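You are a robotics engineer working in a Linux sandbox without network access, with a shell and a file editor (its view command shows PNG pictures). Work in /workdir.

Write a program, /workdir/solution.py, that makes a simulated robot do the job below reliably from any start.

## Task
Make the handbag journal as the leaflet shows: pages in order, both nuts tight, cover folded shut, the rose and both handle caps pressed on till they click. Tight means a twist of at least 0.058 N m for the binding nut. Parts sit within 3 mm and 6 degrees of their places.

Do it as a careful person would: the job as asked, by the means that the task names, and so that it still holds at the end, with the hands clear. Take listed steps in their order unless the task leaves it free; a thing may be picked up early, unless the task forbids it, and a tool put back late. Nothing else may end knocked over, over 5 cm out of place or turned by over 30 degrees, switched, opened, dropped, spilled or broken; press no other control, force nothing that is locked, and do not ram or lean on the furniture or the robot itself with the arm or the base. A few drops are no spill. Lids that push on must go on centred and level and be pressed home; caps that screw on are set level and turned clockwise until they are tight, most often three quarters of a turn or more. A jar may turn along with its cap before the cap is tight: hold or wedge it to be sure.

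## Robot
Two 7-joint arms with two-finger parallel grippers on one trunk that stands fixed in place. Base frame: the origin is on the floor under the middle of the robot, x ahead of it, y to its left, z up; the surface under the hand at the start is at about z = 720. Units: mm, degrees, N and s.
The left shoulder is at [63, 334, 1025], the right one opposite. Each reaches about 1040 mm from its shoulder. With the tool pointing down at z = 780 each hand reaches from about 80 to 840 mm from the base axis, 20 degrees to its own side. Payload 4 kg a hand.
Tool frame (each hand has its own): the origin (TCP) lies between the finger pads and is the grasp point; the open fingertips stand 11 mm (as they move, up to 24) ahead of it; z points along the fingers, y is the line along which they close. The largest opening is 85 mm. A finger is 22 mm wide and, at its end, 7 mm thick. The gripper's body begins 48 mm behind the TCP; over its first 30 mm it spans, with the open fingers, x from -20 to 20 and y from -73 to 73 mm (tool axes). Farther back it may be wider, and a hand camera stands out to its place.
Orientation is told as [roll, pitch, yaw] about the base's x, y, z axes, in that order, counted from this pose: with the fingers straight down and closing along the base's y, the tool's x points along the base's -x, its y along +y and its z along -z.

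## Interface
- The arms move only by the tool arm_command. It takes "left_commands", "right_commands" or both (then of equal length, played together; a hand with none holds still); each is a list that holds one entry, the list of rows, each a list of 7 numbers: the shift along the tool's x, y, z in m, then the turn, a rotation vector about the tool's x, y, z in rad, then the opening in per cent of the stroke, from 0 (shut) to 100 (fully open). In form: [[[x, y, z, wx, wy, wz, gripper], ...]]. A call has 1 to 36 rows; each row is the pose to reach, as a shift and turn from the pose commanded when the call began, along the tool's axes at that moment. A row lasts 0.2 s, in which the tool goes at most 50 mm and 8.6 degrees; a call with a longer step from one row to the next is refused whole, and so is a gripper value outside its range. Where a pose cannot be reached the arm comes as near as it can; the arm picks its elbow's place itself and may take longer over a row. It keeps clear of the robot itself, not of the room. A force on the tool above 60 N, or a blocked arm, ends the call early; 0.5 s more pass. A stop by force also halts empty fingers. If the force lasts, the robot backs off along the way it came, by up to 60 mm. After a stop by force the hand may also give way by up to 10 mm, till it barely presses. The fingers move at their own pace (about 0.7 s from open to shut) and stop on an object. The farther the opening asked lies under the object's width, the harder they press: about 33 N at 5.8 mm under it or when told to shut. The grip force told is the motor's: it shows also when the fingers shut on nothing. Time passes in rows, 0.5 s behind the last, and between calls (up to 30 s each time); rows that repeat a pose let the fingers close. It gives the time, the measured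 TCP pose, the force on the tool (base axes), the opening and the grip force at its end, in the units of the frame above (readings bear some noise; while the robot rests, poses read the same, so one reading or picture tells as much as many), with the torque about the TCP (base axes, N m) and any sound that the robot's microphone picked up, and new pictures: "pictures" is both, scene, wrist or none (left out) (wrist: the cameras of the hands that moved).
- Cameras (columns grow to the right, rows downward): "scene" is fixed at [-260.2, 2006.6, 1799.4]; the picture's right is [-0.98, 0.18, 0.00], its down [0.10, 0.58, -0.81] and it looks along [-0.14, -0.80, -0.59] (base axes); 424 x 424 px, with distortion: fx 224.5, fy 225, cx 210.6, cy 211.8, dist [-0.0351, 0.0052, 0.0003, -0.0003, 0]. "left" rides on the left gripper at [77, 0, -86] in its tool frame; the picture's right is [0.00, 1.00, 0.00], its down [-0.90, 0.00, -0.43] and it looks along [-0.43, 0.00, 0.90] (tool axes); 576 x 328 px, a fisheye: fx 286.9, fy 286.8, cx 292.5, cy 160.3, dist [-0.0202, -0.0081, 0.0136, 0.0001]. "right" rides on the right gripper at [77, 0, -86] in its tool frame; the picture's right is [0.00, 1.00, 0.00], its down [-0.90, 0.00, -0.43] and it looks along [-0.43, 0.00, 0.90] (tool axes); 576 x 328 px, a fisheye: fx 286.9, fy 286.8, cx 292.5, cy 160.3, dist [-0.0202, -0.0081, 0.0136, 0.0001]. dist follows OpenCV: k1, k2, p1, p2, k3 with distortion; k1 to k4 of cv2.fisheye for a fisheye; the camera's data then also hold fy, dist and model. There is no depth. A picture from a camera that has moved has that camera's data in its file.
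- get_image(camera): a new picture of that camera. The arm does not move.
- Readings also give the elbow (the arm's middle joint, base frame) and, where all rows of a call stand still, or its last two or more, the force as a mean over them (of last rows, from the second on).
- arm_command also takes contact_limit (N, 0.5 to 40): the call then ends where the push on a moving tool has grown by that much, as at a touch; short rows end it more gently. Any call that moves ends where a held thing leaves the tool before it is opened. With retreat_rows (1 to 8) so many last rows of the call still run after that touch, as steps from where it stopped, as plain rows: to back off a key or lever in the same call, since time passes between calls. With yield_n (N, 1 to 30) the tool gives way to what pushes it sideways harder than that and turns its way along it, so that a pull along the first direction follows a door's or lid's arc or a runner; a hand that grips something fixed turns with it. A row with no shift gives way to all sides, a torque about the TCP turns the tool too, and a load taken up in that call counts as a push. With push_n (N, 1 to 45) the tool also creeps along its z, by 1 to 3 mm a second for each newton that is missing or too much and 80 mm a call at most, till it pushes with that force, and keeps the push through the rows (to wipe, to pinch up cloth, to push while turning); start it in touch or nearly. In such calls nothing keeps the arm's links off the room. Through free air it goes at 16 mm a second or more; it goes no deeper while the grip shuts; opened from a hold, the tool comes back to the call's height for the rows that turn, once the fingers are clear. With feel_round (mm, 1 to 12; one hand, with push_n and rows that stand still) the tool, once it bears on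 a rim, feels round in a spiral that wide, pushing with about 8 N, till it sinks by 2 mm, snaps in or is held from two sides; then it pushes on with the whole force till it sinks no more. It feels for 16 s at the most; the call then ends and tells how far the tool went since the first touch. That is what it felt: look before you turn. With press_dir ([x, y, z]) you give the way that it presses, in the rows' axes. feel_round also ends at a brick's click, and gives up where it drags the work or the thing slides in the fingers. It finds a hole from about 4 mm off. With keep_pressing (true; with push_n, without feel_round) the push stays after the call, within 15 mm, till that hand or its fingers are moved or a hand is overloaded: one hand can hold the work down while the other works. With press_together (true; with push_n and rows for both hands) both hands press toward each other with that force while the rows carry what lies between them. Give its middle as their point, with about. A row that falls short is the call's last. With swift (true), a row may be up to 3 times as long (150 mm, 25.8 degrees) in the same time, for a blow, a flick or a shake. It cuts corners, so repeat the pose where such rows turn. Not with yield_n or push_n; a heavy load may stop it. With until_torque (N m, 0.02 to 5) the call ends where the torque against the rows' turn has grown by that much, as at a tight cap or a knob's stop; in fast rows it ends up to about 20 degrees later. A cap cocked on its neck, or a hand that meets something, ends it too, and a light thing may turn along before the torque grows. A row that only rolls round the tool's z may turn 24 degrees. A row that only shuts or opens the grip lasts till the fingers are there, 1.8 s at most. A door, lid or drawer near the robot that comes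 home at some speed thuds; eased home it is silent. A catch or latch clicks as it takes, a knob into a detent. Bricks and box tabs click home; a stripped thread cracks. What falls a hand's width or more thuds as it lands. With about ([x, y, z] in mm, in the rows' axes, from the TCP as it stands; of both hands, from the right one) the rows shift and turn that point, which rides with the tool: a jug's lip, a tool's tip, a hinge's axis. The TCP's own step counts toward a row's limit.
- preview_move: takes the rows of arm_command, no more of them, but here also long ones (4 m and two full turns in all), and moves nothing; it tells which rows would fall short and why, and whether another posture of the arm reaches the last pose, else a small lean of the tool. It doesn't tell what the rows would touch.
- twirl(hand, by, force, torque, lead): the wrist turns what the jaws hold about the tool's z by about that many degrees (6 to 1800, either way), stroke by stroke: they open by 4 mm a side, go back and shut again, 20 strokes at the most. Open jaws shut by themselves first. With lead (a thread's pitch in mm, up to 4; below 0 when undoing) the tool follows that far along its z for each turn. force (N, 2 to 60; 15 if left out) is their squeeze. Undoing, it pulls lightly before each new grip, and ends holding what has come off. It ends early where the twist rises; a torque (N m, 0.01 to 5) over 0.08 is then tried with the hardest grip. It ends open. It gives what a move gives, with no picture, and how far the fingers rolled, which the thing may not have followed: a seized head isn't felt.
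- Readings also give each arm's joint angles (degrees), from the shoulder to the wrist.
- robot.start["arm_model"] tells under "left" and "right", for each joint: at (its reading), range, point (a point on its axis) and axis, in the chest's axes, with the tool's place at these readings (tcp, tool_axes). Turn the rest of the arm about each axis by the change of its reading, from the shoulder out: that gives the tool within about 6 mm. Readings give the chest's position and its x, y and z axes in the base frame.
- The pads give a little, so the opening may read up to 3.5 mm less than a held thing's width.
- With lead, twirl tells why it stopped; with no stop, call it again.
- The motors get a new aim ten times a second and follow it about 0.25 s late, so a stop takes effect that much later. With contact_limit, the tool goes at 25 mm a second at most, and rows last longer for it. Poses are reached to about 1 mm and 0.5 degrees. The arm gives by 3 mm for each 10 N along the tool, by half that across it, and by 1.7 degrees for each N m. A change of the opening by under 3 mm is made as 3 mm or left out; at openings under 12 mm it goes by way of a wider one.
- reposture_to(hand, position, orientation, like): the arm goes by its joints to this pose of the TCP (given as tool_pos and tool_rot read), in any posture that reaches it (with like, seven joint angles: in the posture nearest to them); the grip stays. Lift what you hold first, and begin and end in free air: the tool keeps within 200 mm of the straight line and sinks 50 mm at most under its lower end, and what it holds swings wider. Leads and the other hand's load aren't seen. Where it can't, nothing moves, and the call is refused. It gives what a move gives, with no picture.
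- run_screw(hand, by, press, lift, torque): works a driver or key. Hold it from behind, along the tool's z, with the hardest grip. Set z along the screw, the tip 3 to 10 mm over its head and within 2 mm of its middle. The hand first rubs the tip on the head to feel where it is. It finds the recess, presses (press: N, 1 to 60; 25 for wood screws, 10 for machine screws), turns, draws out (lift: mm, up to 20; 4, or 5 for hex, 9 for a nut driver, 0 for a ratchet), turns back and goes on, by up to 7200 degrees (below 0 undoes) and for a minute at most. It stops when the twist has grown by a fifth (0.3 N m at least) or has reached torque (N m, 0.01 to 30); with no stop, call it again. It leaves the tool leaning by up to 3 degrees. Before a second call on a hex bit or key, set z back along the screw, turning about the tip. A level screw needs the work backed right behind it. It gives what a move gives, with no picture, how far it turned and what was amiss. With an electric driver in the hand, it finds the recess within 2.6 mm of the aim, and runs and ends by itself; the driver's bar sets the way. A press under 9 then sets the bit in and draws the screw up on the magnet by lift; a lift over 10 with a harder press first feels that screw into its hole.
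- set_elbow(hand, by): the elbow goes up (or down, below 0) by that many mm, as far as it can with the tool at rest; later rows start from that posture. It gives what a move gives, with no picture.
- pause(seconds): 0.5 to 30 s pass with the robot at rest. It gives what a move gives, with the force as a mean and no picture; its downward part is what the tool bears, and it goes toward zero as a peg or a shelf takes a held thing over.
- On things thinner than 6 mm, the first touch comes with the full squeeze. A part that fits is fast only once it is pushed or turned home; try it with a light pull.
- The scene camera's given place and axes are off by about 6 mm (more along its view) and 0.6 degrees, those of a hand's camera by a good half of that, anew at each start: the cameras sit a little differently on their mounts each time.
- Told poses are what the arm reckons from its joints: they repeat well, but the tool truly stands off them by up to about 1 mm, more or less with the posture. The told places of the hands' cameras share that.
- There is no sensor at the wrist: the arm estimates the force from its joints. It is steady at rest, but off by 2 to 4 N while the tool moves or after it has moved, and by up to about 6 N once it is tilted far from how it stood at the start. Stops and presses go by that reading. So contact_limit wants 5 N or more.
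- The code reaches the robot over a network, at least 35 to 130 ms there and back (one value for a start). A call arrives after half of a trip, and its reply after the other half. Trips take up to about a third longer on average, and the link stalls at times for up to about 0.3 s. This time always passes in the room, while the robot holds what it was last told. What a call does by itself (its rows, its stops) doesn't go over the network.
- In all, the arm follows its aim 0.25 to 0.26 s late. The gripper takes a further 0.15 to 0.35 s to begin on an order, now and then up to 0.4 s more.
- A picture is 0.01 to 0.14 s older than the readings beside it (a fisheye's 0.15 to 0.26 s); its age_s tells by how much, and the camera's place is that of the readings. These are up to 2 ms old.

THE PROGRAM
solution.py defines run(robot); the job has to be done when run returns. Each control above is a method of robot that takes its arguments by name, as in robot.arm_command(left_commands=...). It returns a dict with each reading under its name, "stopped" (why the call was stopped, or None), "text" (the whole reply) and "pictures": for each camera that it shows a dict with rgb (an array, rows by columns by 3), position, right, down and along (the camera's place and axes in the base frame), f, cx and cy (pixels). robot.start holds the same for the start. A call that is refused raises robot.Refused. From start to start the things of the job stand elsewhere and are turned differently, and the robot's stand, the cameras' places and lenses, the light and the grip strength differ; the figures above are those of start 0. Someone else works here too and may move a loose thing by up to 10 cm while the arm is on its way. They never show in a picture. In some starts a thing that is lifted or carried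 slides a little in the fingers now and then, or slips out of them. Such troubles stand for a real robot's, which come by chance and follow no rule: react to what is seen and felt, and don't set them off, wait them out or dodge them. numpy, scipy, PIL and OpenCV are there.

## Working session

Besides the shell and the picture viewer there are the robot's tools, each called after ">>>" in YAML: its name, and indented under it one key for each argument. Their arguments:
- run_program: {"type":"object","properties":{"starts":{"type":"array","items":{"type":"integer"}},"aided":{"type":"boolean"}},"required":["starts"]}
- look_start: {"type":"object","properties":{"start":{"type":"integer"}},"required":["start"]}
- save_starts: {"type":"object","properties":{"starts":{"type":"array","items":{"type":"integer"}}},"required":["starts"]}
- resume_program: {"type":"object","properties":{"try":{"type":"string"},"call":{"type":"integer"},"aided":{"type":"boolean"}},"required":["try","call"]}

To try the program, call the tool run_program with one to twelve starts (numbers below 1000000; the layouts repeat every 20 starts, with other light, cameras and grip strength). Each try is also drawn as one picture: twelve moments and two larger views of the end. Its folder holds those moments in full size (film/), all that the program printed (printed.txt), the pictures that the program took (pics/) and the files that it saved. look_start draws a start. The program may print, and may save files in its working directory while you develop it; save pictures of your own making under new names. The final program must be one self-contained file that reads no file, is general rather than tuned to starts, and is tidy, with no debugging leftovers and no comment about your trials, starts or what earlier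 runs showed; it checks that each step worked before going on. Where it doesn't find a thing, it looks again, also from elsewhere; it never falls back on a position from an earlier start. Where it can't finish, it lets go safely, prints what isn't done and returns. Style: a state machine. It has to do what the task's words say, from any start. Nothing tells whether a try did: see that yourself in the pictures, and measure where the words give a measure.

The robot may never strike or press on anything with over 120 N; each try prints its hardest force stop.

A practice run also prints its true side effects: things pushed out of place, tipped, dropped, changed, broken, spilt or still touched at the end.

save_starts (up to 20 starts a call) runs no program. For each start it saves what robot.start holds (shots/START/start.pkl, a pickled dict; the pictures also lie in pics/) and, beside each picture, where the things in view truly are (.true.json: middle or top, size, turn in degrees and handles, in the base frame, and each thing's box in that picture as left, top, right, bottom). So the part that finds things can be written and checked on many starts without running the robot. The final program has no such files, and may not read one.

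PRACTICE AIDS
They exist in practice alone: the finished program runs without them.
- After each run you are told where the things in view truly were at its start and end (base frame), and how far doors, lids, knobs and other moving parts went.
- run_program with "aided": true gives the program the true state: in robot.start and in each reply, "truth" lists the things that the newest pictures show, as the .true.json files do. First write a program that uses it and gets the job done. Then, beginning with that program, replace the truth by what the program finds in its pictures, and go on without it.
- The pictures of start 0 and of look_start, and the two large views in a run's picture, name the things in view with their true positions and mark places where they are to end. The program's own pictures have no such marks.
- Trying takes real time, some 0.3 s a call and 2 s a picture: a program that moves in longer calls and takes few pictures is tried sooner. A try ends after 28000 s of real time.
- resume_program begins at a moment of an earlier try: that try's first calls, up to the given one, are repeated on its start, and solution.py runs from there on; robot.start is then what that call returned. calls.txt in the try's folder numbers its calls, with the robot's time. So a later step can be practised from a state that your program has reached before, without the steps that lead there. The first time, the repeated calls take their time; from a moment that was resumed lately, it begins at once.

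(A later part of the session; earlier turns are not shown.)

```bash
cd /workdir && cat src/a_geom.py src/b_kit.py src/c_view.py
```

```text
"""Assembles the handbag journal with two arms and their hand cameras.

Units are mm, degrees and N. A pose is a 4 x 4 matrix in the base frame.
"""
from collections import Counter
from enum import Enum

import cv2
import numpy as np
from scipy import ndimage
from scipy.optimize import least_squares, linear_sum_assignment
from scipy.spatial.transform import Rotation

# ---------------------------------------------------------------- geometry

UP = np.array([0.0, 0.0, 1.0])
TOOL_DOWN = np.diag([-1.0, 1.0, -1.0])


def vec(*values):
    return np.array(values, float)


def norm(v):
    return float(np.linalg.norm(v))


def unit(v):
    return np.asarray(v, float) / (np.linalg.norm(v, axis=-1, keepdims=True) + 1e-12)


def wrap(angle, period=360.0):
    return (angle + period / 2) % period - period / 2


def turn(rotvec):
    return Rotation.from_rotvec(rotvec, degrees=True).as_matrix()


def rotvec_of(matrix):
    return Rotation.from_matrix(matrix[:3, :3]).as_rotvec(degrees=True)


def heading(v):
    return float(np.degrees(np.arctan2(v[1], v[0])))


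def toward(angle):
    return vec(np.cos(np.radians(angle)), np.sin(np.radians(angle)), 0)


def pose(position, rotation=np.eye(3)):
    matrix = np.eye(4)
    matrix[:3, :3], matrix[:3, 3] = rotation, position
    return matrix


def flat(position, yaw=0.0):
    return pose(position, turn(UP * yaw))


def inverse(matrix):
    return np.linalg.inv(matrix)


def apply(matrix, points):
    return np.asarray(points, float) @ matrix[:3, :3].T + matrix[:3, 3]


def moved(matrix, shift):
    return pose(matrix[:3, 3] + shift, matrix[:3, :3])


def raised(matrix, by):
    return moved(matrix, UP * by)


def at_height(matrix, z):
    return raised(matrix, z - matrix[2, 3])


def yaw_of(matrix):
    return heading(matrix[:3, 0])


def tilt_of(matrix):
    return float(np.degrees(np.arccos(np.clip(matrix[2, 2], -1, 1))))


def levelled(matrix):
    return flat(matrix[:3, 3], yaw_of(matrix))


def gap(a, b):
    """Distance and angle between two poses."""
    return norm(a[:3, 3] - b[:3, 3]), norm(rotvec_of(inverse(a) @ b))


def swing(a, b):
    """Rotation vector of the shortest turn from direction a to direction b."""
    axis = np.cross(a, b)
    return unit(axis) * np.degrees(np.arctan2(norm(axis), np.dot(a, b)))


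def tool(yaw, lean=(0, 0, 0)):
    """Tool orientation: pointing down, turned by yaw, then leant by a rotation vector."""
    return turn(lean) @ turn(UP * yaw) @ TOOL_DOWN


def yaw_and_lean(matrix):
    lean = swing(-UP, matrix[:3, 2])
    return yaw_of(turn(-lean) @ matrix[:3, :3] @ TOOL_DOWN), lean


def plane_grid(x0, x1, y0, y1, step, z=0.0):
    x, y = np.meshgrid(np.arange(x0, x1 + step / 2, step), np.arange(y0, y1 + step / 2, step),
                       indexing="ij")
    return np.stack([x, y, np.full(x.shape, float(z))], -1)


def inside(polygon, points):
    """Which points lie within a polygon in the x-y plane."""
    x, y = points[..., 0], points[..., 1]
    result = np.zeros(x.shape, bool)
    for (ax, ay), (bx, by) in zip(polygon, np.roll(polygon, 1, 0)):
        if ay != by:
            result ^= ((ay > y) != (by > y)) & (x < ax + (y - ay) * (bx - ax) / (by - ay))
    return result


def finger_reach(width):
    """How far the fingertips stand ahead of the TCP; the fingers swing as they close."""
    return 24.3 - 57.15 * (1 - np.sqrt(1 - (width / 114.3 - 0.094) ** 2))


# ---------------------------------------------------------------- the kit

TABLE_Z = 720.0
BOARD_Z = TABLE_Z + 6
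BLOCK_Z = BOARD_Z + 8
BLOCK_SIZE = (231.0, 160.0)
CARD = 1.6

# The cover's frame: origin on top of the back panel's middle, x toward the front panel.
SPINE_HINGE, SPINE_WIDTH, FRONT_LENGTH = 51.0, 26.0, 98.0
STRIP_HINGE, STRIP_WIDTH, FLAP_LENGTH = -51.0, 28.0, 58.0
HALF_OUTLINE = [(175, 50.5), (77, 76.5), (51, 76.5), (-18, 59), (-23.5, 76.5), (-43.5, 76.5),
                (-46, 51), (-79, 50), (-130, 47), (-137, 39)]
COVER_OUTLINE = np.array(HALF_OUTLINE + [(x, -y) for x, y in HALF_OUTLINE[::-1]], float)
FRONT_EYELET, FLAP_EYELET = 149.6, -107.6
CLASP_POST, CLASP_HEIGHT = vec(-22, 0, 0), 35.5
BINDING_POSTS, BINDING_HEIGHT = (vec(39, 35, 0), vec(39, -35, 0)), 22.5
EAR_PINS, PIN_HEIGHT = (vec(-34, 68, 0), vec(-34, -68, 0)), 15.0
EYELETS = (vec(FRONT_EYELET, 0, 0), vec(FLAP_EYELET, 0, 0))
POST_POINTS = [post + UP * z for posts, height in (([CLASP_POST], CLASP_HEIGHT), (BINDING_POSTS, BINDING_HEIGHT),
                                                   (EAR_PINS, PIN_HEIGHT))
               for post in posts for z in np.linspace(0, height + 3, 4)]
SEAT_ON_BLOCK = -17.0

# The print: a lattice of rings and daisies, laid out afresh on each panel (from x, to x, a ring).
PRINT_PITCH = 31.0
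PRINT_PANELS = ((-137, -79, (-109.7, 11.15)), (-79, -51, (-51.0, 42.2)), (-51, 51, (-42.0, 46.9)),
                (51, 77, (77.0, 16.6)), (77, 175, (82.9, 47.6)))

# A page's frame: origin on top of its middle, x toward the holes.
PAGE_COLOURS = {"kraft": (215, 170, 112), "yellow": (229, 200, 90), "green": (128, 201, 154),
                "cream": (246, 242, 223), "pink": (251, 199, 212)}
PAGE_ORDER = ("kraft", "yellow", "green", "cream", "pink")
PAGE_WIDTH, PAGE_LENGTH, PAGE_THICK = 54.0, 112.0, 3.0
PAGE_HOLES, PAGE_HOLE_RADIUS = (vec(18, 35, 0), vec(18, -35, 0)), 3.1
PAGE_SEAT = 21.0
PAGE_Z = BLOCK_Z + PAGE_THICK

# The handle's frame: origin midway between its eyelets' centres, x away from its arc.
HANDLE_RADIUS, HANDLE_LEG, EYELET_THICK = 68.0, 30.0, 6.0
BEAD_RADIUS, BEAD_PITCH = 4.5, 9.2
HANDLE_APEX = vec(-HANDLE_RADIUS - HANDLE_LEG, 0, 0)
HANDLE_SEAT = flat((EAR_PINS[0][0], 0, EYELET_THICK / 2))

# Heights of a part's foot over the back panel.
NUT_LOOSE, NUT_TIGHT, ROSE_HOME, CAP_HOME = 19.0, 15.0, 28.3, 6.0
NUT_PITCH = 0.8

# ---------------------------------------------------------------- pictures

CAMERA_MOUNT = pose((77, 0, -86), turn((0, -25.5, 0)) @ turn(UP * 90))


class View:
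    """One picture of a hand camera, with its fisheye model and the hand's pose and opening.

    The correction is the mount's error: a shift and a turn in the camera's axes,
    and the focal length's error in per cent.
    """

    def __init__(self, picture, hand, width, correction):
        self.picture, self.hand, self.width = picture, hand, width
        self.rgb = np.asarray(picture["rgb"], np.float32)
        self.centre = vec(picture["cx"], picture["cy"])
        self.dist = np.asarray(picture["dist"], float)
        self.correct(correction)

    def correct(self, correction):
        self.frame = self.hand @ CAMERA_MOUNT @ pose(correction[:3], turn(correction[3:6]))
        self.position = self.frame[:3, 3]
        self.focal = vec(self.picture["f"], self.picture["fy"]) * (1 + correction[6] / 100)

    def _stretch(self, angle):
        return np.polyval([*self.dist[::-1], 1.0], angle * angle)

    def pixel(self, points):
        q = (np.asarray(points, float) - self.position) @ self.frame[:3, :3]
        radius = np.hypot(q[..., 0], q[..., 1]) + 1e-9
        angle = np.minimum(np.arctan2(radius, q[..., 2]), 1.5)
        return q[..., :2] * (angle * self._stretch(angle) / radius)[..., None] * self.focal + self.centre

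    def ray(self, pixels):
        m = (np.asarray(pixels, float) - self.centre) / self.focal
        radius = np.linalg.norm(m, axis=-1) + 1e-9
        angle = radius
        for _ in range(5):
            angle = radius / self._stretch(angle)
        q = np.concatenate([m * (np.sin(angle) / radius)[..., None], np.cos(angle)[..., None]], -1)
        return q @ self.frame[:3, :3].T

    def on_plane(self, pixels, point, normal=UP):
        rays = self.ray(pixels)
        return self.position + rays * (np.dot(point - self.position, normal) / (rays @ normal))[..., None]

    def free(self):
        """The pixels that neither the hand's own fingers nor the lens's rim cover."""
        if not hasattr(self, "_free"):
            rows, columns = self.rgb.shape[:2]
            mask = np.zeros((rows, columns), np.uint8)
            cv2.circle(mask, tuple(int(c) for c in self.centre), 305, 1, -1)
            mask[:2], mask[-8:], mask[:, :2], mask[:, -2:] = 0, 0, 0, 0
            half, tip = self.width / 2, finger_reach(self.width)
            for side in (1, -1):
                pad = [(x, side * y, z) for x in (-13, 13) for y, z in
                       ((half - 1.5, tip + 2), (half + 10, tip + 2), (half + 20, tip - 20),
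                        (half - 1.5, tip - 42))]
                link = [(x, side * y, z) for x in (-18, 18) for y, z in
                        ((half + 2, tip - 32), (half + 32, tip - 30), (72, -62), (8, -62))]
                for corners in (pad, link):
                    hull = cv2.convexHull(self.pixel(apply(self.hand, corners)).round().astype(np.int32))
                    cv2.fillConvexPoly(mask, hull, 0)
            self._free = mask
        return self._free

    def overhead(self, z, step, reach=1.1):
        """The level plane at a height as the picture shows it: its points, colours and what is in sight."""
        radius = step * round(reach * (self.position[2] - z) / step)
        grid = plane_grid(-radius, radius, -radius, radius, step, z) + self.position * [1, 1, 0]
        return (grid, *self.sample(grid))

    def read(self, pixels):
        """The colours at a 2-D array of pixels, and which of them show the room."""
        columns, rows = np.float32(pixels[..., 0]), np.float32(pixels[..., 1])
        colours = cv2.remap(self.rgb, columns, rows, cv2.INTER_CUBIC, borderMode=cv2.BORDER_REPLICATE)
        return np.maximum(colours, 0), cv2.remap(self.free(), columns, rows, cv2.INTER_NEAREST) > 0

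    def sample(self, points):
        return self.read(self.pixel(points))


def blur(image, sigma):
    return cv2.GaussianBlur(np.asarray(image, np.float32), (0, 0), sigma)


def redness(colours):
    return (colours[..., 0] - colours[..., 1]) / (colours.sum(-1) + 60)


def warmth(colours):
    return (colours[..., 0] - colours[..., 2]) / (colours.sum(-1) + 60)


def detail(image, seen, fine, broad):
    """An image less its surroundings, of which only the parts in sight count."""
    weight = seen.astype(np.float32)
    return (blur(image, fine) - blur(image * weight, broad) / (blur(weight, broad) + 1e-3)) * weight


def correlate(image, template):
    return cv2.filter2D(np.float32(image), -1, np.float32(template), borderType=cv2.BORDER_CONSTANT)


def best_match(image, grid, template, turns, excused=None):
    """The pose on an image's grid at which a square template matches best, and its score."""
    size, best = template.shape[0], (None, -np.inf)
    for angle in turns:
        turned = cv2.warpAffine(template, cv2.getRotationMatrix2D((size // 2, size // 2), angle, 1),
                                (size, size))
        score = correlate(image, turned)
        if excused is not None:
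            score /= 1 - correlate(excused, abs(turned))
        if score.max() > best[1]:
            best = flat(grid[np.unravel_index(score.argmax(), score.shape)], angle), float(score.max())
    return best


def peaks(score, spacing, least):
    """The cells at which a map has its local maxima, the highest first."""
    cells = np.argwhere((score == ndimage.maximum_filter(score, 2 * spacing + 1)) & (score > least))
    return sorted(map(tuple, cells), key=lambda cell: -score[cell])


def vertex(before, peak, after):
    """Offset of a parabola's peak from the middle of three samples."""
    return np.clip(0.5 * (before - after) / (before + after - 2 * peak - 1e-9), -0.6, 0.6)


def mark_errors(marks, placed):
    """By how many pixels marks (view, places on a thing, pixels) miss with the thing at a pose."""
    return np.concatenate([(view.pixel(apply(placed, places)) - pixels).ravel() for view, places, pixels in marks])


def adjust(start, errors, sigma):
    """The pose near start that makes errors(pose) least; sigma (shift, turn) holds it near."""
    sigma = np.asarray(sigma, float)
    free = sigma > 0

    def candidate(x):
        step = np.zeros(6)
        step[free] = x
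        return pose(start[:3, 3] + step[:3], turn(step[3:]) @ start[:3, :3])

    def residuals(x):
        e = errors(candidate(x)) / 0.5
        return np.concatenate([e / (1 + e * e / 4) ** 0.25, x / sigma[free]])

    return candidate(least_squares(residuals, np.zeros(free.sum()), method="lm", max_nfev=120).x)


ON_LEVEL = (30, 30, 0, 0, 0, 30)
NEAR_LEVEL = (30, 30, 5, 0.3, 0.3, 30)
ANY_WAY = (30, 30, 10, 8, 8, 30)
```

```bash
cd /workdir && cat src/d_cover.py src/e1_edges.py
```

```text
# ---------------------------------------------------------------- finding the cover

def cover_print(points):
    """How red the cover's inside is at points of its frame."""
    x, y = points[..., 0], points[..., 1]
    result = np.full(x.shape, -0.3, np.float32)
    for x0, x1, (ring_x, ring_y) in PRINT_PANELS:
        i, j = np.round((x - ring_x) / PRINT_PITCH), np.round((y - ring_y) / PRINT_PITCH)
        offset = (x - ring_x - i * PRINT_PITCH) + 1j * (y - ring_y - j * PRINT_PITCH)
        radius, angle = abs(offset), np.angle(offset, deg=True)

        def dots(count, distance, size, phase=0.0):
            return abs(radius * np.exp(1j * np.radians(wrap(angle - phase, 360 / count))) - distance) < size

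        ring = (radius < 3.8) | dots(16, 13.3, 1.7)
        daisy = (radius < 6) | dots(8, 7, 2.4) | dots(8, 11.3, 1.6, 22.5)
        result[(x >= x0) & (x < x1) & np.where((i + j) % 2 == 0, ring, daisy)] = 0.7
    for eyelet in (FRONT_EYELET, FLAP_EYELET):
        result[np.hypot(x - eyelet, y) < 8.2] = 0.15
    return result


PRINT_STEP = 0.5
PRINT_GRID = plane_grid(-160, 198, -100, 100, PRINT_STEP)
PRINT = blur(cover_print(PRINT_GRID), 1.4)
PRINT_AREA = ndimage.binary_erosion(inside(COVER_OUTLINE, PRINT_GRID), iterations=2)


def pattern(red, seen):
    """The print's pattern in an image of 2 mm cells, evened out for light and shade."""
    marks = detail(red, seen, 0.6, 5)
    return marks / np.sqrt(blur(marks ** 2, 10) + 0.008 ** 2)


def spot_cover(view):
    """The cover's rough pose anywhere in a picture, and how well it matches."""
    cells = plane_grid(-190, 190, -190, 190, PRINT_STEP)
    area = inside(COVER_OUTLINE, cells[::4, ::4])
    template = pattern(blur(cover_print(cells), 3)[::4, ::4], area) / np.float32(area.sum())
    grid, colours, seen = view.overhead(BLOCK_Z, 2.0)
    return best_match(pattern(redness(colours), seen), grid, template, np.arange(0, 360, 2.0))


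def under_cover(cover, points, margin=3.0):
    outline = np.c_[COVER_OUTLINE + margin * np.sign(COVER_OUTLINE), np.zeros(len(COVER_OUTLINE))]
    return inside(apply(cover, outline)[:, :2], points)


def spot_block(view, cover):
    """The pose of the pressing block's top, x along it, from the wooden rim that shows beside the cover."""
    outside = (abs(plane_grid(-150, 150, -150, 150, 1.5)[..., :2]) - np.array(BLOCK_SIZE) / 2).max(-1)
    rim = np.float32(-outside * np.exp(-outside ** 2 / 12))
    grid, colours, seen = view.overhead(BLOCK_Z, 1.5)
    hidden = under_cover(cover, grid)
    wood = np.clip(detail(warmth(colours), seen & ~hidden, 0.5, 5) / 0.05, -1, 1)
    return best_match(wood, grid, rim / abs(rim).sum(), np.arange(78, 102.1, 0.75), 0.85 * hidden)


def print_marks(view, cover, reach, span=(-137, 175)):
    """Patches of the print that a picture shows: their places on the cover and their pixels."""
    colours, seen = view.sample(apply(cover, PRINT_GRID))
    red = blur(redness(colours), 1.0)
    half, far = 20, int(reach / PRINT_STEP)
    places, found = [], []
    for i in range(70, red.shape[0] - 65, 24):
        for j in range(68, red.shape[1] - 65, 24):
            patch = np.s_[i - half:i + half + 1, j - half:j + half + 1]
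            place = PRINT_GRID[i, j]
            if not (span[0] <= place[0] <= span[1] and PRINT_AREA[patch].all() and seen[patch].all()):
                continue
            window = red[i - half - far:i + half + far + 1, j - half - far:j + half + far + 1]
            score = cv2.matchTemplate(window, PRINT[patch], cv2.TM_CCOEFF_NORMED)
            a, b = np.unravel_index(score.argmax(), score.shape)
            if score[a, b] > 0.72 and 0 < a < 2 * far and 0 < b < 2 * far:
                shift = vec(a + vertex(*score[a - 1:a + 2, b]) - far,
                            b + vertex(*score[a, b - 1:b + 2]) - far, 0)
                places.append(place)
                found.append(place + shift * PRINT_STEP)
    if not places:
        return np.zeros((0, 3)), np.zeros((0, 2))
    return np.array(places), view.pixel(apply(cover, found))


def fit_cover(views, cover, sigma=NEAR_LEVEL, reaches=(10, 2.5)):
    """The cover's pose from its print, or None where too little of it is found near the guess."""
    for reach in reaches:
        marks = [(view, *print_marks(view, cover, reach)) for view in views]
        if len(mark_errors(marks, cover)) < 24:
            return None
        cover = adjust(cover, lambda guess: mark_errors(marks, guess), sigma)
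    good = np.linalg.norm(mark_errors(marks, cover).reshape(-1, 2), axis=1) < 1.6
    return cover if good.sum() >= 12 and good.mean() > 0.5 else None


SEAM = vec(11, 0, 4)


def seam_column(view):
    """The pixel column of the dark seam between the shut fingers' pads."""
    points = apply(view.hand, SEAM + plane_grid(-10, 10, -11, 11, 0.1)[..., ::-1])
    light = ndimage.gaussian_filter1d(view.sample(points)[0].sum((0, 2)), 7)
    cell = 30 + np.argmax(np.minimum(light[:-60], light[60:]) - light[30:-30])
    return view.pixel(points[100, cell])[0]


def calibrate(views, shut, cover, correction):
    """The camera mount's error, from pictures of the cover at a known height and one of the shut fingers."""
    sigma = vec(4, 4, 5, 0.6, 0.6, 0.6, 0.3, 30, 30, 30, 0.2, 0.2)
    start, seam = cover, seam_column(shut)
    x = np.concatenate([correction, np.zeros(5)])

    def cover_at(x):
        return pose(start[:3, 3] + [x[7], x[8], 0], turn([x[10], x[11], x[9]]) @ start[:3, :3])

    for reach in (12, 2.5):
        marks = [(view, *print_marks(view, cover_at(x), reach, (-100, 130))) for view in views]

        def errors(x):
            for view in views:
                view.correct(x[:7])
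            return mark_errors(marks, cover_at(x))

        def residuals(x):
            e = errors(x) / 0.5
            shut.correct(x[:7])
            aside = shut.pixel(apply(shut.hand, SEAM))[0] - seam
            return np.concatenate([0.3 * e / (1 + e * e / 4) ** 0.25, x / sigma, [aside / 0.1]])

        if min(len(places) for _, places, _ in marks) < 10:
            return None
        x = least_squares(residuals, x, method="lm", max_nfev=400).x
        error = np.median(abs(errors(x)))
    return (x[:7], cover_at(x)) if error < 0.6 else None


# ---------------------------------------------------------------- outlines
# An outline is an array of points, each with its edge's direction, in a thing's own frame.
# A shape is a function that gives the outline as it is seen from an eye point in that frame.

def segment(a, b, step=3.0):
    points = np.linspace(a, b, max(2, int(norm(np.subtract(b, a)) / step)))
    return np.stack([points, np.tile(unit(np.subtract(b, a)), (len(points), 1))], 1)


def circle(centre, radius, count=20):
    return np.array([(centre + radius * toward(angle), toward(angle + 90))
                     for angle in np.arange(count) * 360 / count])


def rectangle(length, width, corner=5.0, step=3.0):
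    x, y = length / 2, width / 2
    return np.concatenate([segment((side * x, corner - y, 0), (side * x, y - corner, 0), step) for side in (1, -1)]
                          + [segment((corner - x, side * y, 0), (x - corner, side * y, 0), step) for side in (1, -1)])


def silhouette(points, eye, count):
    """The outline of the convex body that some points span."""
    local = (points - eye) @ turn(swing(UP, unit(points.mean(0) - eye + 1e-6)))
    image = np.float32(local[:, :2] / local[:, 2:] * 1000)
    hull = cv2.convexHull(image, returnPoints=False).ravel()
    hull = np.r_[hull, hull[0]]
    run = np.r_[0, np.cumsum(np.linalg.norm(np.diff(image[hull], axis=0), axis=1))]
    ends = [np.stack([np.interp((np.arange(count) + part) / count * run[-1], run, axis)
                      for axis in points[hull].T], 1) for part in (0.3, 0.7)]
    return np.stack([(ends[0] + ends[1]) / 2, unit(ends[1] - ends[0])], 1)


def turned_shape(profile, creases):
    """The shape of a round part from its profile (radius, height) and the creases on it.

    A crease is a circle's radius and height, then the elevations of the normals on its two sides.
    """
    body = np.concatenate([circle(UP * z, radius, 48)[:, 0] for radius, z in profile])
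    rings = np.concatenate([circle(UP * z, radius) for radius, z, *_ in creases])
    slopes = np.radians(np.repeat([crease[2:] for crease in creases], 20, axis=0))[..., None]
    normals = np.cross(rings[:, 1], UP)[:, None] * np.cos(slopes) + UP * np.sin(slopes)

    def shape(eye):
        return np.concatenate([silhouette(body, eye, 40), rings[(normals @ unit(eye) > 0.15).all(1)]])

    return shape


def outline_of(shape, placed, view):
    return shape(apply(inverse(placed), view.position))


def edge_marks(view, placed, outline, reach):
    """For the points of an outline, the nearest strong step of colour across it.

    Gives which points are in sight, which have such a step, its pixel and the pixel direction across it.
    """
    points = apply(placed, outline[:, 0])
    pixels = view.pixel(points)
    along = unit(view.pixel(points + 0.3 * outline[:, 1] @ placed[:3, :3].T) - pixels)
    across = along[:, ::-1] * [1, -1]
    reach = max(1.2, reach * view.focal[0] / norm(points.mean(0) - view.position))
    offsets = np.arange(-reach - 1.5, reach + 1.6, 0.3)
    colours, seen = view.read(pixels[:, None] + across[:, None] * offsets[:, None])
    step = np.linalg.norm(ndimage.gaussian_filter1d(colours, 2.0, axis=1, order=1), axis=2) / 0.3
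    crests = step * (step == ndimage.maximum_filter1d(step, 3, axis=1))
    best = np.argmax((crests * np.exp(-(offsets / reach) ** 2))[:, 4:-4], axis=1) + 4
    rows = np.arange(len(step))
    found = pixels + across * (offsets[best] + 0.3 * vertex(*(step[rows, best + k] for k in (-1, 0, 1))))[:, None]
    seen = seen[:, 3:-3].all(1)
    return seen, seen & (crests[rows, best] > 3), found, across


def fit_edges(views, placed, shape, sigma, reaches):
    """Fits a shape to the pictures; gives its pose and the share of its outline that meets an edge."""
    for reach in reaches:
        outlines = [outline_of(shape, placed, view) for view in views]
        marks = [edge_marks(view, placed, outline, reach) for view, outline in zip(views, outlines)]

        def errors(guess):
            return np.concatenate([((view.pixel(apply(guess, outline[:, 0])) - pixels) * across).sum(1)[valid]
                                   for view, outline, (_, valid, pixels, across) in zip(views, outlines, marks)])

        if len(errors(placed)) < 8:
            return placed, 0.0
        placed = adjust(placed, errors, sigma)
    return placed, float((abs(errors(placed)) < 1.0).sum() / sum(mark[0].sum() for mark in marks))


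def edge_scores(view, guess, shape, reach, step, turns=(0.0,)):
    """How well a shape meets edges at each level shift from a guess and each turn about the upright."""
    outline = outline_of(shape, guess, view)
    centre, height = guess[:3, 3], apply(guess, outline[:, 0]).mean(0)
    points, ahead = (view.on_plane(view.pixel(apply(guess, outline[:, 0] + k * outline[:, 1])), height) - centre
                     for k in (0, 0.3))
    across = np.degrees(np.arctan2(*(ahead - points).T[1::-1])) + 90
    far = int(reach / step)
    size = step * (np.ceil(np.linalg.norm(points[:, :2], axis=1).max() / step) + far + 1)
    colours, seen = view.sample(plane_grid(-size, size, -size, size, step) + [*centre[:2], height[2]])
    along_x, along_y = np.gradient(blur(colours, 0.8), axis=(0, 1))
    slopes = [np.linalg.norm(along_x * c + along_y * s, axis=2) for c, s, _ in map(toward, range(0, 180, 15))]
    edges = [np.where(seen, (slopes[k] - slopes[k - 6]) / (slopes[k] + slopes[k - 6] + 6), 0.1) for k in range(12)]
    scores = np.zeros((len(turns), 2 * far + 1, 2 * far + 1), np.float32)
    for score, angle in zip(scores, turns):
        cells = np.round((points @ turn(UP * angle).T + size) / step).astype(int) - far
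        for (i, j, _), k in zip(cells, np.round((across + angle) / 15).astype(int) % 12):
            score += edges[k][i:i + 2 * far + 1, j:j + 2 * far + 1]
    return scores / len(points)


def shifted(guess, scores, cell, step, turns=(0.0,)):
    """The pose that a cell of edge_scores stands for."""
    shift = (vec(cell[1], cell[2], 0) - vec(1, 1, 0) * (scores.shape[1] // 2)) * step
    return pose(guess[:3, 3] + shift, turn(UP * turns[cell[0]]) @ guess[:3, :3])


def locate(views, guess, shape, reach, step=0.5, turns=(0.0,)):
    """The pose near a guess at which a shape meets edges best, and its score."""
    scores = np.mean([edge_scores(view, guess, shape, reach, step, turns) for view in views], 0)
    return shifted(guess, scores, np.unravel_index(scores.argmax(), scores.shape), step, turns), float(scores.max())


# ---------------------------------------------------------------- finding the pages

PAGE_EDGE = rectangle(PAGE_WIDTH, PAGE_LENGTH)
PAGE_RINGS = np.concatenate([circle(hole, PAGE_HOLE_RADIUS) for hole in PAGE_HOLES])
PAGE_OUTLINE = np.concatenate([PAGE_EDGE, PAGE_RINGS])


def fit_page(view, page, sigma=ON_LEVEL, reach=6.0):
    """A page's pose near a guess, or None."""
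    page, _ = locate([view], page, lambda eye: PAGE_OUTLINE, reach, 0.5, np.arange(-reach, reach + 0.1, 0.75))
    page, met = fit_edges([view], page, lambda eye: PAGE_OUTLINE, sigma, (1.2, 0.8, 0.8))
    return page if met > 0.55 else None


def spot_pages(view):
    """What looks like a page anywhere in a picture: (quality, pose, colour of the binding strip) for each."""
    turns, centre = np.arange(0, 180, 3.0), flat((*view.position[:2], PAGE_Z))
    scores = edge_scores(view, centre, lambda eye: PAGE_EDGE, view.position[2] - PAGE_Z, 2.0, turns)
    pages = []
    for i, j in peaks(scores.max(0), 5, 0.3)[:25]:
        guess = shifted(centre, scores, (scores[:, i, j].argmax(), i, j), 2.0, turns)
        guess, met = fit_edges([view], guess, lambda eye: PAGE_EDGE, (30, 30, 8, 0, 0, 30), (2.5, 1.5, 1.0))
        ends = locate([view], guess, lambda eye: PAGE_EDGE[abs(PAGE_EDGE[:, 1, 0]) > 0.5], 1.0, 1.0)[1]
        for page in (guess, guess @ flat((0, 0, 0), 180)):
            holes = locate([view], page, lambda eye: PAGE_RINGS, 1.5)[1]
            colours, seen = view.sample(apply(page, plane_grid(13, 24, -26, 26, 1)))
            if min(holes, ends, met) > 0.42 and seen.all():
                pages.append((holes + ends + met, page, colours.mean((0, 1))))
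    return pages


def distinct(finds, spacing):
    """The best of (quality, pose, ...) finds that lie closer together than a spacing."""
    kept = []
    for find in sorted(finds, key=lambda find: -find[0]):
        if all(norm((find[1] - other[1])[:2, 3]) > spacing for other in kept):
            kept.append(find)
    return kept


def name_pages(finds, names):
    """Gives each name the page whose colour suits it."""
    chromas = np.array([colour / colour.sum() for _, _, colour in finds])
    wanted = np.array([np.divide(PAGE_COLOURS[name], sum(PAGE_COLOURS[name])) for name in names])
    rows, columns = linear_sum_assignment(((wanted[:, None] - chromas) ** 2).sum(2))
    return {names[row]: finds[column][1] for row, column in zip(rows, columns)}
```

```bash
cd /workdir && cat src/e2_parts.py src/e3_handle.py src/f_arm.py
```

```text
# ---------------------------------------------------------------- finding nuts, rose and caps

def ring_mask(inner, outer, sector=None):
    """Weights for the mean over a ring of 1 mm cells, or over a sixth of it."""
    cells = plane_grid(-22, 22, -22, 22, 1)
    radius = np.linalg.norm(cells, axis=2)
    mask = np.clip(outer + 0.5 - radius, 0, 1) * np.clip(radius - inner + 0.5, 0, 1)
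    if sector is not None:
        mask *= np.degrees(np.arctan2(cells[..., 1], cells[..., 0])) % 360 // 60 == sector
    return mask / mask.sum()


def standout(image, core, inner, outer, spared=0):
    """How far a disc rises over the sectors of a ring round it, but for the highest few."""
    around = np.sort([correlate(image, ring_mask(inner, outer, k)) for k in range(6)], 0)
    return correlate(image, ring_mask(-1, core)) - around[-1 - spared]


def nut_clue(colours):
    body = correlate(colours, ring_mask(3.5, 6.5))
    grey = np.ptp(body, axis=2) < 0.3 * (body.max(2) + 20)
    return standout(-np.log(colours.sum(2) + 30), 1.6, 4, 6) * grey


def rose_clue(colours):
    pink = colours @ np.float32([1, -1.5, 0.5]) / (colours.sum(2) + 60)
    return 10 * standout(pink, 11, 17, 21, 1) * (correlate(warmth(colours), ring_mask(-1, 11)) < 0.22)


def goldness(colours):
    return (colours[..., 1] - colours[..., 2]) / (colours[..., 1:].sum(-1) + 30)


def cap_clue(colours):
    return 3 * standout(goldness(colours), 5, 10, 14, 1)


class Kind:
    """A kind of round part. Its frame: origin in the middle of its foot, z along its axis."""

    def __init__(self, name, profile, creases, clue, golden, clearance, squeeze):
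        self.name, self.profile, self.clue, self.golden = name, np.array(profile, float), clue, golden
        self.clearance, self.squeeze = clearance, squeeze
        self.radius, self.height = self.profile.max(0)
        self.shape = turned_shape(profile, creases)

    def middle(self, part):
        return apply(part, UP * self.height / 2)

    def suits(self, view, point):
        """Whether a picture shows this kind's colour at a point."""
        colours, _ = view.sample(point + plane_grid(-4, 4, -4, 4, 1) @ view.frame[:3, :3].T)
        return (goldness(colours.mean((0, 1))) > 0.14) == self.golden

    def lowest(self, part):
        """The height of the part's lowest point."""
        tilt = np.radians(tilt_of(part))
        return part[2, 3] + (self.profile @ (-np.sin(tilt), np.cos(tilt))).min()

    def hold(self, pitch, offset):
        """The tool's pose in the part's frame: pitched about the closing line, and offset from the axis."""
        slope = np.sin(np.radians(pitch))
        tip = vec(offset, 0, max(self.clearance - offset * slope, 1.2 + 11 * abs(slope)))
        return pose(tip, tool(0, (0, pitch, 0))) @ pose(-UP * finger_reach(2 * self.radius))


NUT = Kind("nut", [(6.2, 0), (7, 0.8), (7, 7.2), (6.2, 8)], [(2.5, 8, 90, 90), (2.5, 0, -90, -90)], nut_clue,
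           golden=False, clearance=1.5, squeeze=11)
ROSE = Kind("rose", [(11.9, 0), (11.9, 10.2), (11.2, 11)], [(1.6, 11, 90, 90), (2.5, 0, -90, -90)], rose_clue,
            golden=False, clearance=2.5, squeeze=0)
CAP = Kind("cap", [(6.5, 0), (6.5, 10.2), (4.8, 11.1), (2.5, 11.8), (0.5, 12)],
           [(6.5, 10.2, 0, 60), (6.5, 0, 0, -90), (2.5, 0, -90, -90)], cap_clue,
           golden=True, clearance=3.0, squeeze=0)

STANCES = ([(0, 0), (180, 0)] + [(90, direction) for direction in range(0, 360, 15)]
           + [(tilt, direction) for tilt in (22, 42) for direction in range(0, 360, 30)])


def spot_parts(view, kind):
    """Places in a picture that may hold a part of a kind: (quality, pose) for each."""
    grid, colours, seen = view.overhead(BOARD_Z + 6, 1.0, 1.2)
    clue = kind.clue(colours) * ndimage.binary_erosion(seen, iterations=8)
    return [(clue[cell], pose(grid[cell])) for cell in peaks(clue, 8, 0.15)[:30] if kind.suits(view, grid[cell])]


def fit_part(views, kind, point):
    """A part's pose near a point of the first picture, however it lies, and how well it matches."""
    pixel = views[0].pixel(point)

    def match(stance, middle, reach):
        return locate(views, pose(middle, turn(toward(stance[1] + 90) * stance[0])) @ pose(-UP * kind.height / 2),
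                      kind.shape, reach)

    def best(fits):
        return max(fits, key=lambda fit: fit[1] + 0.06 * (tilt_of(fit[0]) < 1))

    part, _ = best(match((0, 0), views[0].on_plane(pixel, UP * z), 6) for z in np.arange(724, 770, 2.0))
    part, _ = best(match(stance, kind.middle(part) + UP * rise, 3) for stance in STANCES for rise in (-2, 0, 2))
    if kind is NUT and tilt_of(part) > 90:
        part = part @ pose(UP * kind.height, turn((180, 0, 0)))
    sigma = (5, 5, 3, 0, 0, 0) if tilt_of(part) < 1 else (5, 5, 3, 5, 5, 5)
    part, _ = fit_edges(views, part, kind.shape, sigma, (1.2, 0.8))
    return part, locate(views, part, kind.shape, 0.5)[1]


def fit_held(view, kind, part):
    """A held part's pose near a guess, or None. The pads centre it, but it may sit anywhere along them."""
    across = view.hand[:3, 1]

    def centred(guess):
        return moved(guess, across * np.dot(view.hand[:3, 3] - guess[:3, 3], across))

    guesses = [moved(centred(part), np.cross(across, UP) * shift) for shift in np.arange(-4, 4.1, 0.25)]
    part = max(guesses, key=lambda guess: locate([view], guess, kind.shape, 0, 0.25)[1])
    part, met = fit_edges([view], part, kind.shape, (1, 1, 0, 0, 0, 0), (0.6,))
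    return centred(part) if met > 0.6 else None


def height_on_post(view, kind, post, heights, reach=0.5):
    """The height over a post's base at which a picture shows a part's foot, or None if the part is not there."""
    scores = [locate([view], pose(post + UP * z), kind.shape, reach)[1] for z in heights]
    return heights[np.argmax(scores)] if max(scores) > 0.3 else None


def clutter(view, z):
    """Where a level plane shows edges, or is out of sight: its points, and a value from 0 to 1 for each."""
    grid, colours, seen = view.overhead(z, 1.0, 0.8)
    slopes = np.linalg.norm(np.gradient(blur(np.log(colours + 20), 1.5), axis=(0, 1)), axis=(0, 3))
    return grid, np.where(seen, np.clip(slopes / 0.08 - 0.4, 0, 1), 0.3)

# ---------------------------------------------------------------- finding the handle and the folded bag

def bead_at(run):
    """A bead's centre and the way along the string, at a distance from the handle's apex."""
    angle = np.clip(np.degrees(run / HANDLE_RADIUS), -90, 90)
    along = toward(90 - angle)
    return (vec(-HANDLE_LEG, 0, 0) + HANDLE_RADIUS * toward(180 - angle)
            + along * (run - np.radians(angle) * HANDLE_RADIUS), along)


BEADS = np.array([bead_at(BEAD_PITCH * (k + 0.5)) for k in range(-14, 14)])
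BLUE_BEADS = BEADS[abs(np.arange(-14, 14) + 0.5) % 3 == 0.5, 0]
HANDLE_MIDDLE = vec(-45, 0, 0)
HANDLE_ENDS = (vec(0, HANDLE_RADIUS, 0), vec(0, -HANDLE_RADIUS, 0))
EYELET_SHAPE = turned_shape([(7.8, -3), (7.8, 3)], [(7.8, 3, 0, 90), (3, 3, 90, 90)])


def copies(shape, places):
    """The shape of several like things that stand at some places."""
    return lambda eye: np.concatenate([shape(eye - place) + [place, 0 * UP] for place in places])


def handle_shape(eye):
    sight = unit(BEADS[:, 0] - eye)
    across = unit(np.cross(sight, BEADS[:, 1]))
    along = np.cross(across, sight)
    rims = [np.stack([BEADS[:, 0] + BEAD_RADIUS * (c * across + s * along), c * along - s * across], 1)
            for c, s, _ in map(toward, (-40, 0, 40, 140, 180, 220))]
    return np.concatenate([copies(EYELET_SHAPE, HANDLE_ENDS)(eye), *rims])


def spot_handle(view, hidden):
    """The handle's rough pose anywhere in a picture, by its blue beads, and how well it matches."""
    cells = plane_grid(-90, 90, -90, 90, 1.5) + HANDLE_MIDDLE
    beads = np.exp(-(np.linalg.norm(cells[:, :, None] - BLUE_BEADS, axis=3).min(2) / 3.5) ** 2)
    grid, colours, seen = view.overhead(BLOCK_Z + 2, 1.5)
    blue = np.minimum(standout(-warmth(colours), 1.7, 4.5, 7, 1) / 0.05, 1) * (seen & ~hidden(grid))
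    middle, score = best_match(np.maximum(blue, 0), grid, beads / beads.sum(), np.arange(0, 360, 2.0))
    return middle @ pose(-HANDLE_MIDDLE), score


def bead_marks(view, handle):
    """The blue beads that a picture shows near their expected places, and their pixels."""
    places, found = [], []
    for bead in BLUE_BEADS[abs(BLUE_BEADS[:, 1]) > BEAD_PITCH]:
        grid = apply(handle, bead) + plane_grid(-18, 18, -18, 18, 1)
        colours, seen = view.sample(grid)
        blue = np.pad(standout(-warmth(colours), 3, 7, 10, 1)[9:-9, 9:-9], 9)
        cell = np.unravel_index(blue.argmax(), blue.shape)
        if blue[cell] > 0.015 and seen[12:-12, 12:-12].all():
            places.append(bead)
            found.append(grid[cell])
    return np.reshape(places, (-1, 3)), view.pixel(np.reshape(found, (-1, 3)))


def fit_handle(views, guess, sigma=ANY_WAY):
    """The handle's pose near a guess, or None."""
    handle = guess
    for _ in range(2):
        marks = [(view, *bead_marks(view, handle)) for view in views]
        if sum(len(places) for _, places, _ in marks) > 1:
            handle = adjust(handle, lambda placed: 0.5 * mark_errors(marks, placed), sigma)
    handle, met = max((fit_edges(views, start, handle_shape, sigma, (2, 1.5, 1, 0.8)) for start in (guess, handle)),
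                      key=lambda fit: fit[1])
    return handle if met > 0.7 and locate(views, handle, handle_shape, 0.5)[1] > 0.18 else None


def mirrored(edges, step):
    """An outline of straight edges and their mirror images on the other side of the cover."""
    return np.concatenate([segment(*np.multiply(edge, (1, side, 1)), step) for edge in edges for side in (1, -1)])


def flap_edges(sag):
    """The shut flap's outline; sag is the slope at which a finger presses it down."""
    edges = (((-51.7, 1), (-51.7, 48)), ((-49, 49.9), (-3, 47.2)), ((6.4, 2), (6.4, 36)))
    return mirrored([[(u, v, 27.8 - sag * (u - STRIP_HINGE)) for u, v in edge] for edge in edges], 2.0)


def panel_edges(sag):
    return np.concatenate([flap_edges(sag), mirrored([((47, 75.9, 25.8), (-40, 52.8, 25.8 - 87 * sag))], 3.0)])


SAG = 0.12
PRESSED_FLAP = np.concatenate([flap_edges(SAG), circle(CLASP_POST + UP * (28.4 - 29 * SAG), 8.2, 60)])
EAR_EDGES = mirrored((((-20.3, 66.3, 0), (-23.2, 75.5, 0)), ((-25, 76.5, 0), (-42, 76.5, 0)),
                      ((-43.6, 75.5, 0), (-44.7, 64.3, 0))), 1.0)
PIN_SHAPE = turned_shape([(2.5, 6), (2.5, PIN_HEIGHT - 2.5), (1.4, PIN_HEIGHT)], [(1.4, PIN_HEIGHT, 90, 90)])
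ROSE_SHAPE = copies(ROSE.shape, [CLASP_POST + UP * ROSE_HOME])


def ear_shape(eye):
    return np.concatenate([EAR_EDGES, copies(PIN_SHAPE, EAR_PINS)(eye)[::2]])


def fit_bag(view, bag, clasped, reach):
    """The folded bag's pose near a guess, or None; till the rose is on, a finger presses it shut.

    The panels give its direction. As they have some play, its place comes from the rose or the ears.
    """
    panels, anchor = (panel_edges(0), ROSE_SHAPE) if clasped else (panel_edges(SAG), ear_shape)
    bag, _ = locate([view], bag, lambda eye: panels, reach, reach / 24, np.linspace(-1, 1, 41) * min(reach / 2, 30))
    bag, _ = fit_edges([view], bag, lambda eye: panels, ON_LEVEL, (3, 1.5, 1.0))
    if locate([view], bag, lambda eye: panels, 0.5)[1] < 0.3:
        return None
    bag, _ = locate([view], bag, anchor, 3, 0.25)
    bag, met = fit_edges([view], bag, anchor, (3, 3, 0, 0, 0, 1), (0.7,))
    return bag if met > 0.5 else None

# ---------------------------------------------------------------- the arms

class Trouble(Exception):
    """A step did not go as it should; back names an earlier state that has to be done again."""

    def __init__(self, message, back=None):
        super().__init__(message)
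        self.back = back


TRAVEL_Z = 815.0
STROKE = 85.0
ALL_YAWS = np.arange(0, 360, 15.0)
HAND_HULL = np.array([(102, y, z) for y in (-25, 25) for z in (-70, -110)]
                     + [(x, y, -48) for x in (-20, 20) for y in (-73, 73)]
                     + [55 * toward(angle) + UP * z for angle in ALL_YAWS for z in (-130, -310)])


class Arm:
    """One arm: its measured pose, the pose last commanded, its camera and what it holds."""

    def __init__(self, robot, name):
        self.robot, self.name = robot, name
        self.side = 1 if name == "left" else -1
        self.shoulder = (np.array(robot.start["chest position"])
                         + robot.start["arm_model"][name]["point"][1])
        self.correction = np.zeros(7)
        self.bias = np.eye(4)    # turns a true pose into the one that this arm measures
        self.fence = np.inf      # x of the leaflet's foot
        self.held = None         # a held thing's pose in the tool frame
        self.origin = None       # the tool pose in which it was picked up
        self.pressing = False    # the fingers hold the cover down
        self.clicked = False
        self.opening = STROKE
        self.adopt(robot.start)

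    def read(self, reply):
        self.reply = reply
        angles = Rotation.from_euler("xyz", reply[self.name + "_tool_rot"], degrees=True)
        self.pose = pose(reply[self.name + "_tool_pos"], angles.as_matrix() @ TOOL_DOWN)
        self.width = reply[self.name + "_width"]
        self.joints = reply[self.name + "_joint angles"]
        self.clicked |= any(sound in reply.get("text", "").partition("heard:")[2] for sound in ("snap", "click"))

    def adopt(self, reply):
        """Takes the measured pose as the commanded one, after a call that found its own way."""
        self.read(reply)
        self.aim = self.pose
        wound = self.bearing(self.pose) - 180 - self.side * self.joints[6]
        self.yaw = wound + wrap(yaw_and_lean(self.pose)[0] - wound)

    def view(self):
        return View(self.reply["pictures"][self.name], self.pose, self.width, self.correction)

    def load(self):
        """Where the held thing is."""
        return self.pose @ self.held

    def putting(self, place):
        """The tool pose that brings the held thing to a place."""
        return place @ inverse(self.held)

    # -- which poses suit the arm

    def bearing(self, target):
        """The direction of the forearm as the leant tool sees it; the last joint turns from there."""
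        reach = apply(target, (0, 0, -310)) - self.shoulder
        bend = np.arccos(np.clip((norm(reach) ** 2 + 314 ** 2 - 421 ** 2) / (628 * norm(reach)), -1, 1))
        slope = min(bend - np.arcsin(unit(reach)[2]), 1.2)
        forearm = toward(heading(reach)) * np.cos(slope) - UP * np.sin(slope)
        return heading(turn(-yaw_and_lean(target)[1]) @ forearm)

    def strain(self, target):
        """By how many mm the wrist would be outside its comfortable distance from the shoulder."""
        distance = norm(apply(target, (0, 0, -310)) - self.shoulder)
        return max(0.0, distance - 712, 275 - distance)

    def awkward(self, target):
        """A cost for strain, for a wrist near its stop and for a hand near the leaflet."""
        x, _, z = apply(target, HAND_HULL).T
        room = abs(wrap(yaw_and_lean(target)[0] - self.bearing(target)))
        return self.strain(target) + 2 * max(0, 30 - room) + max(0, (x - 0.36 * (z - TABLE_Z)).max() - self.fence)

    def effort(self, target):
        return self.awkward(target) + norm(yaw_and_lean(target)[1]) / 4 + abs(self.winding(target) - self.yaw) / 40

    def eased(self, target, point):
        """The pose, leant about a point as little as brings it into comfortable reach."""
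        axis = unit(np.cross(UP, point - self.shoulder))
        for angle in sorted(range(-45, 46, 2), key=abs):
            if self.strain(target) == 0:
                break
            leant = pose(point, turn(axis * angle)) @ moved(target, -point)
            if self.strain(leant) == 0:
                return leant
        return target

    def winding(self, *targets):
        """The yaw of the first target, in the turn that leaves the wrist most room for them all."""
        yaws = np.unwrap([yaw_and_lean(target)[0] for target in targets], period=360)
        offsets = np.unwrap([yaw - self.bearing(target) for yaw, target in zip(yaws, targets)], period=360)
        middle = (offsets.min() + offsets.max()) / 2
        return yaws[0] + wrap(middle + 180) - 180 - middle

    # -- moves

    def play(self, rows, loaded=False, **options):
        """Runs rows (pose, yaw in full turns); gives why they stopped early, or None.

        loaded says that the tool presses on something and so stands off its commanded pose.
        """
        while rows:
            batch, rows = rows[:36], rows[36:]
            steps = [inverse(self.aim) @ row for row, _ in batch]
            commands = [[*map(float, s[:3, 3] / 1000), *map(float, np.radians(rotvec_of(s))),
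                         self.opening / STROKE * 100] for s in steps]
            extra = {k: v for k, v in options.items() if not (rows and k == "pictures")}
            reply = self.robot.arm_command(**{self.name + "_commands": [commands]}, **extra)
            self.read(reply)
            self.aim, self.yaw = batch[-1]
            stopped = reply["stopped"] or ("out of reach" if "out of reach" in reply["text"] else None)
            distance, angle = gap(self.aim, self.pose)
            if stopped or not loaded and (distance > 2 or angle > 1):
                self.adopt(reply)
            if stopped:
                return stopped
        return None

    def move(self, *targets, opening=None, step=45.0, yaw=None, rest=0, **options):
        """Goes through the targets in straight lines; yaw names the last one's yaw in full turns."""
        if opening is not None:
            self.opening = float(np.clip(opening, 0, STROKE))
        rows = []
        position, (_, lean), angle = self.aim[:3, 3], yaw_and_lean(self.aim), self.yaw
        for target in targets:
            new_angle, new_lean = yaw_and_lean(target)
            near = angle if yaw is None or target is not targets[-1] else yaw
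            new_angle = near + wrap(new_angle - near)
            count = int(np.ceil(max(norm(target[:3, 3] - position) / step, 1,
                                    np.hypot(new_angle - angle, 1.3 * norm(new_lean - lean)) / 7.5)))
            for k in np.arange(1, count + 1) / count:
                row_angle = angle + k * (new_angle - angle)
                rows.append((pose(position + k * (target[:3, 3] - position),
                                  tool(row_angle, lean + k * (new_lean - lean))), row_angle))
            position, lean, angle = target[:3, 3], new_lean, new_angle
        return self.play(rows + (rows[-1:] or [(self.aim, self.yaw)]) * rest, **options)

    def go(self, *targets, **options):
        """A move that must get there."""
        stopped = self.move(*targets, **options)
        if stopped:
            raise Trouble(f"the {self.name} arm stopped: {stopped}")

    def roll(self, by, **options):
        """Turns the upright tool about its axis in the fastest rows; clockwise is below 0."""
        angles = np.linspace(0, by, int(np.ceil(abs(by) / 23.5)) + 1)[1:]
        return self.play([(self.aim @ flat((0, 0, 0), -angle), self.yaw + angle) for angle in angles], **options)

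    def settle(self, target, **options):
        """Goes to a pose, so that the next move takes out what the motors leave over."""
        self.go(target, rest=1, **options)
        self.aim = self.pose

    def travel(self, target, *later, height=TRAVEL_Z, opening=None, **options):
        """Goes up, across and down to a pose, with the wrist turned to suit the later poses too."""
        height = max(height, min(self.aim[2, 3], target[2, 3]))
        if self.aim[2, 3] < height - 1:
            self.go(at_height(self.aim, height), step=20)
        self.pressing = False
        above = at_height(target, max(height, target[2, 3]))
        low = target[2, 3] < height
        self.go(above, yaw=self.winding(target, *later), opening=opening, step=45 if self.held is None else 25,
                **({} if low else options))
        if low:
            self.go(target, step=20, **options)

    def shoot(self, target=None, *later, **options):
        """A picture from a pose, taken once the arm has come to rest."""
        if target is None:
            self.go(rest=1, pictures="wrist")
        else:
            self.travel(target, *later, rest=3, pictures="wrist", **options)
        return self.view()

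    def look(self, point, height, yaws=ALL_YAWS, aside=0.2):
        """A picture of a point from a height over it, with the camera aside by a share of that height."""
        poses = [self.eased(pose(point + UP * (height - 86) + toward(yaw) * (77 - aside * height), tool(yaw)), point)
                 for yaw in yaws]
        return self.shoot(min(poses, key=self.effort), opening=STROKE if self.held is None else None)

    def grip(self, opening):
        self.move(opening=opening, rest=1, loaded=True)

    def touch(self, *targets):
        """Moves gently down through some poses; tells whether something was met on the way."""
        stopped = self.move(*targets, step=2.0, contact_limit=6.0)
        if stopped and "force" not in stopped and "blocked" not in stopped:
            raise Trouble(f"the {self.name} arm stopped: {stopped}")
        short = self.pose[2, 3] > targets[-1][2, 3] + 1.8
        if short:
            self.adopt(self.reply)
        return short or stopped is not None

    def push(self, force, *shifts, rows=10, **options):
        """Presses straight down with a force, and wipes through some shifts from where the tool is."""
        self.move(*(moved(self.aim, shift) for shift in shifts), step=1.5, rest=rows, push_n=force,
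                  press_dir=[float(c) for c in -self.aim[2, :3]], **options)
        self.adopt(self.reply)

    def hold(self, force):
        """Presses straight down, and goes on pressing while the other hand works."""
        self.push(force, rows=6, keep_pressing=True)
        self.pressing = True

    def press_home(self, forces):
        """Presses harder and harder till it clicks, and eases off."""
        for force in forces:
            if not self.clicked:
                self.push(force)
        self.push(3, rows=5)

    def pick(self, thing, grasp, width, squeeze, clear, slack):
        """Takes a thing of a width from a height clear over its grasp; the floor may be slack higher than thought."""
        advance = finger_reach(width) - finger_reach(self.opening)
        self.settle(raised(grasp, clear + 3), step=20)
        if self.touch(raised(grasp, clear), grasp):
            if self.pose[2, 3] > grasp[2, 3] + slack:
                raise Trouble("the fingers met something before they were round the part")
            self.go(raised(self.aim, advance + 0.8))
        self.grip(squeeze)
        if not width - 3.5 < self.width < width + 2 or self.width < squeeze + 0.5:
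            raise Trouble("the fingers did not close on the part")
        self.held, self.origin = inverse(self.pose) @ thing, self.pose

    def release(self, by=10.0, rise=45.0):
        self.held = None
        self.grip(self.width + by)
        self.go(raised(self.aim, rise), step=12)

    def withdraw(self):
        """After trouble: puts back what is still held, and lifts the hand clear."""
        self.adopt(self.reply)
        if self.held is not None and self.width > self.opening + 0.5:
            self.travel(raised(self.origin, 12), height=max(self.aim[2, 3] + 10, 800))
            self.touch(self.origin)
        if self.held is not None or self.aim[2, 3] < TRAVEL_Z and not self.pressing:
            self.release(6)

    def park(self):
        if self.side * self.aim[1, 3] < 480 or self.aim[2, 3] < 880:
            yaw = np.clip(self.yaw, -280, -80)
            self.travel(pose((400, 520 * self.side, 900), tool(yaw)), height=860, opening=STROKE)

    def straighten(self):
        """Brings the arm into its usual posture, with the elbow over the line to the hand."""
        if self.joints[1] < 0 or abs(self.joints[2]) > 100:
            target = pose((450, self.pose[1, 3], max(1000, self.pose[2, 3] - 50)), tool(-90))
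            azimuth = heading(target[:3, 3] - self.shoulder)
            self.adopt(self.robot.reposture_to(
                hand=self.name, position=[float(c) for c in target[:3, 3]], orientation=[0, 0, -90],
                like=[-self.side * azimuth, 35, 0, 95, 0, 50, self.side * (azimuth - 90)]))
```

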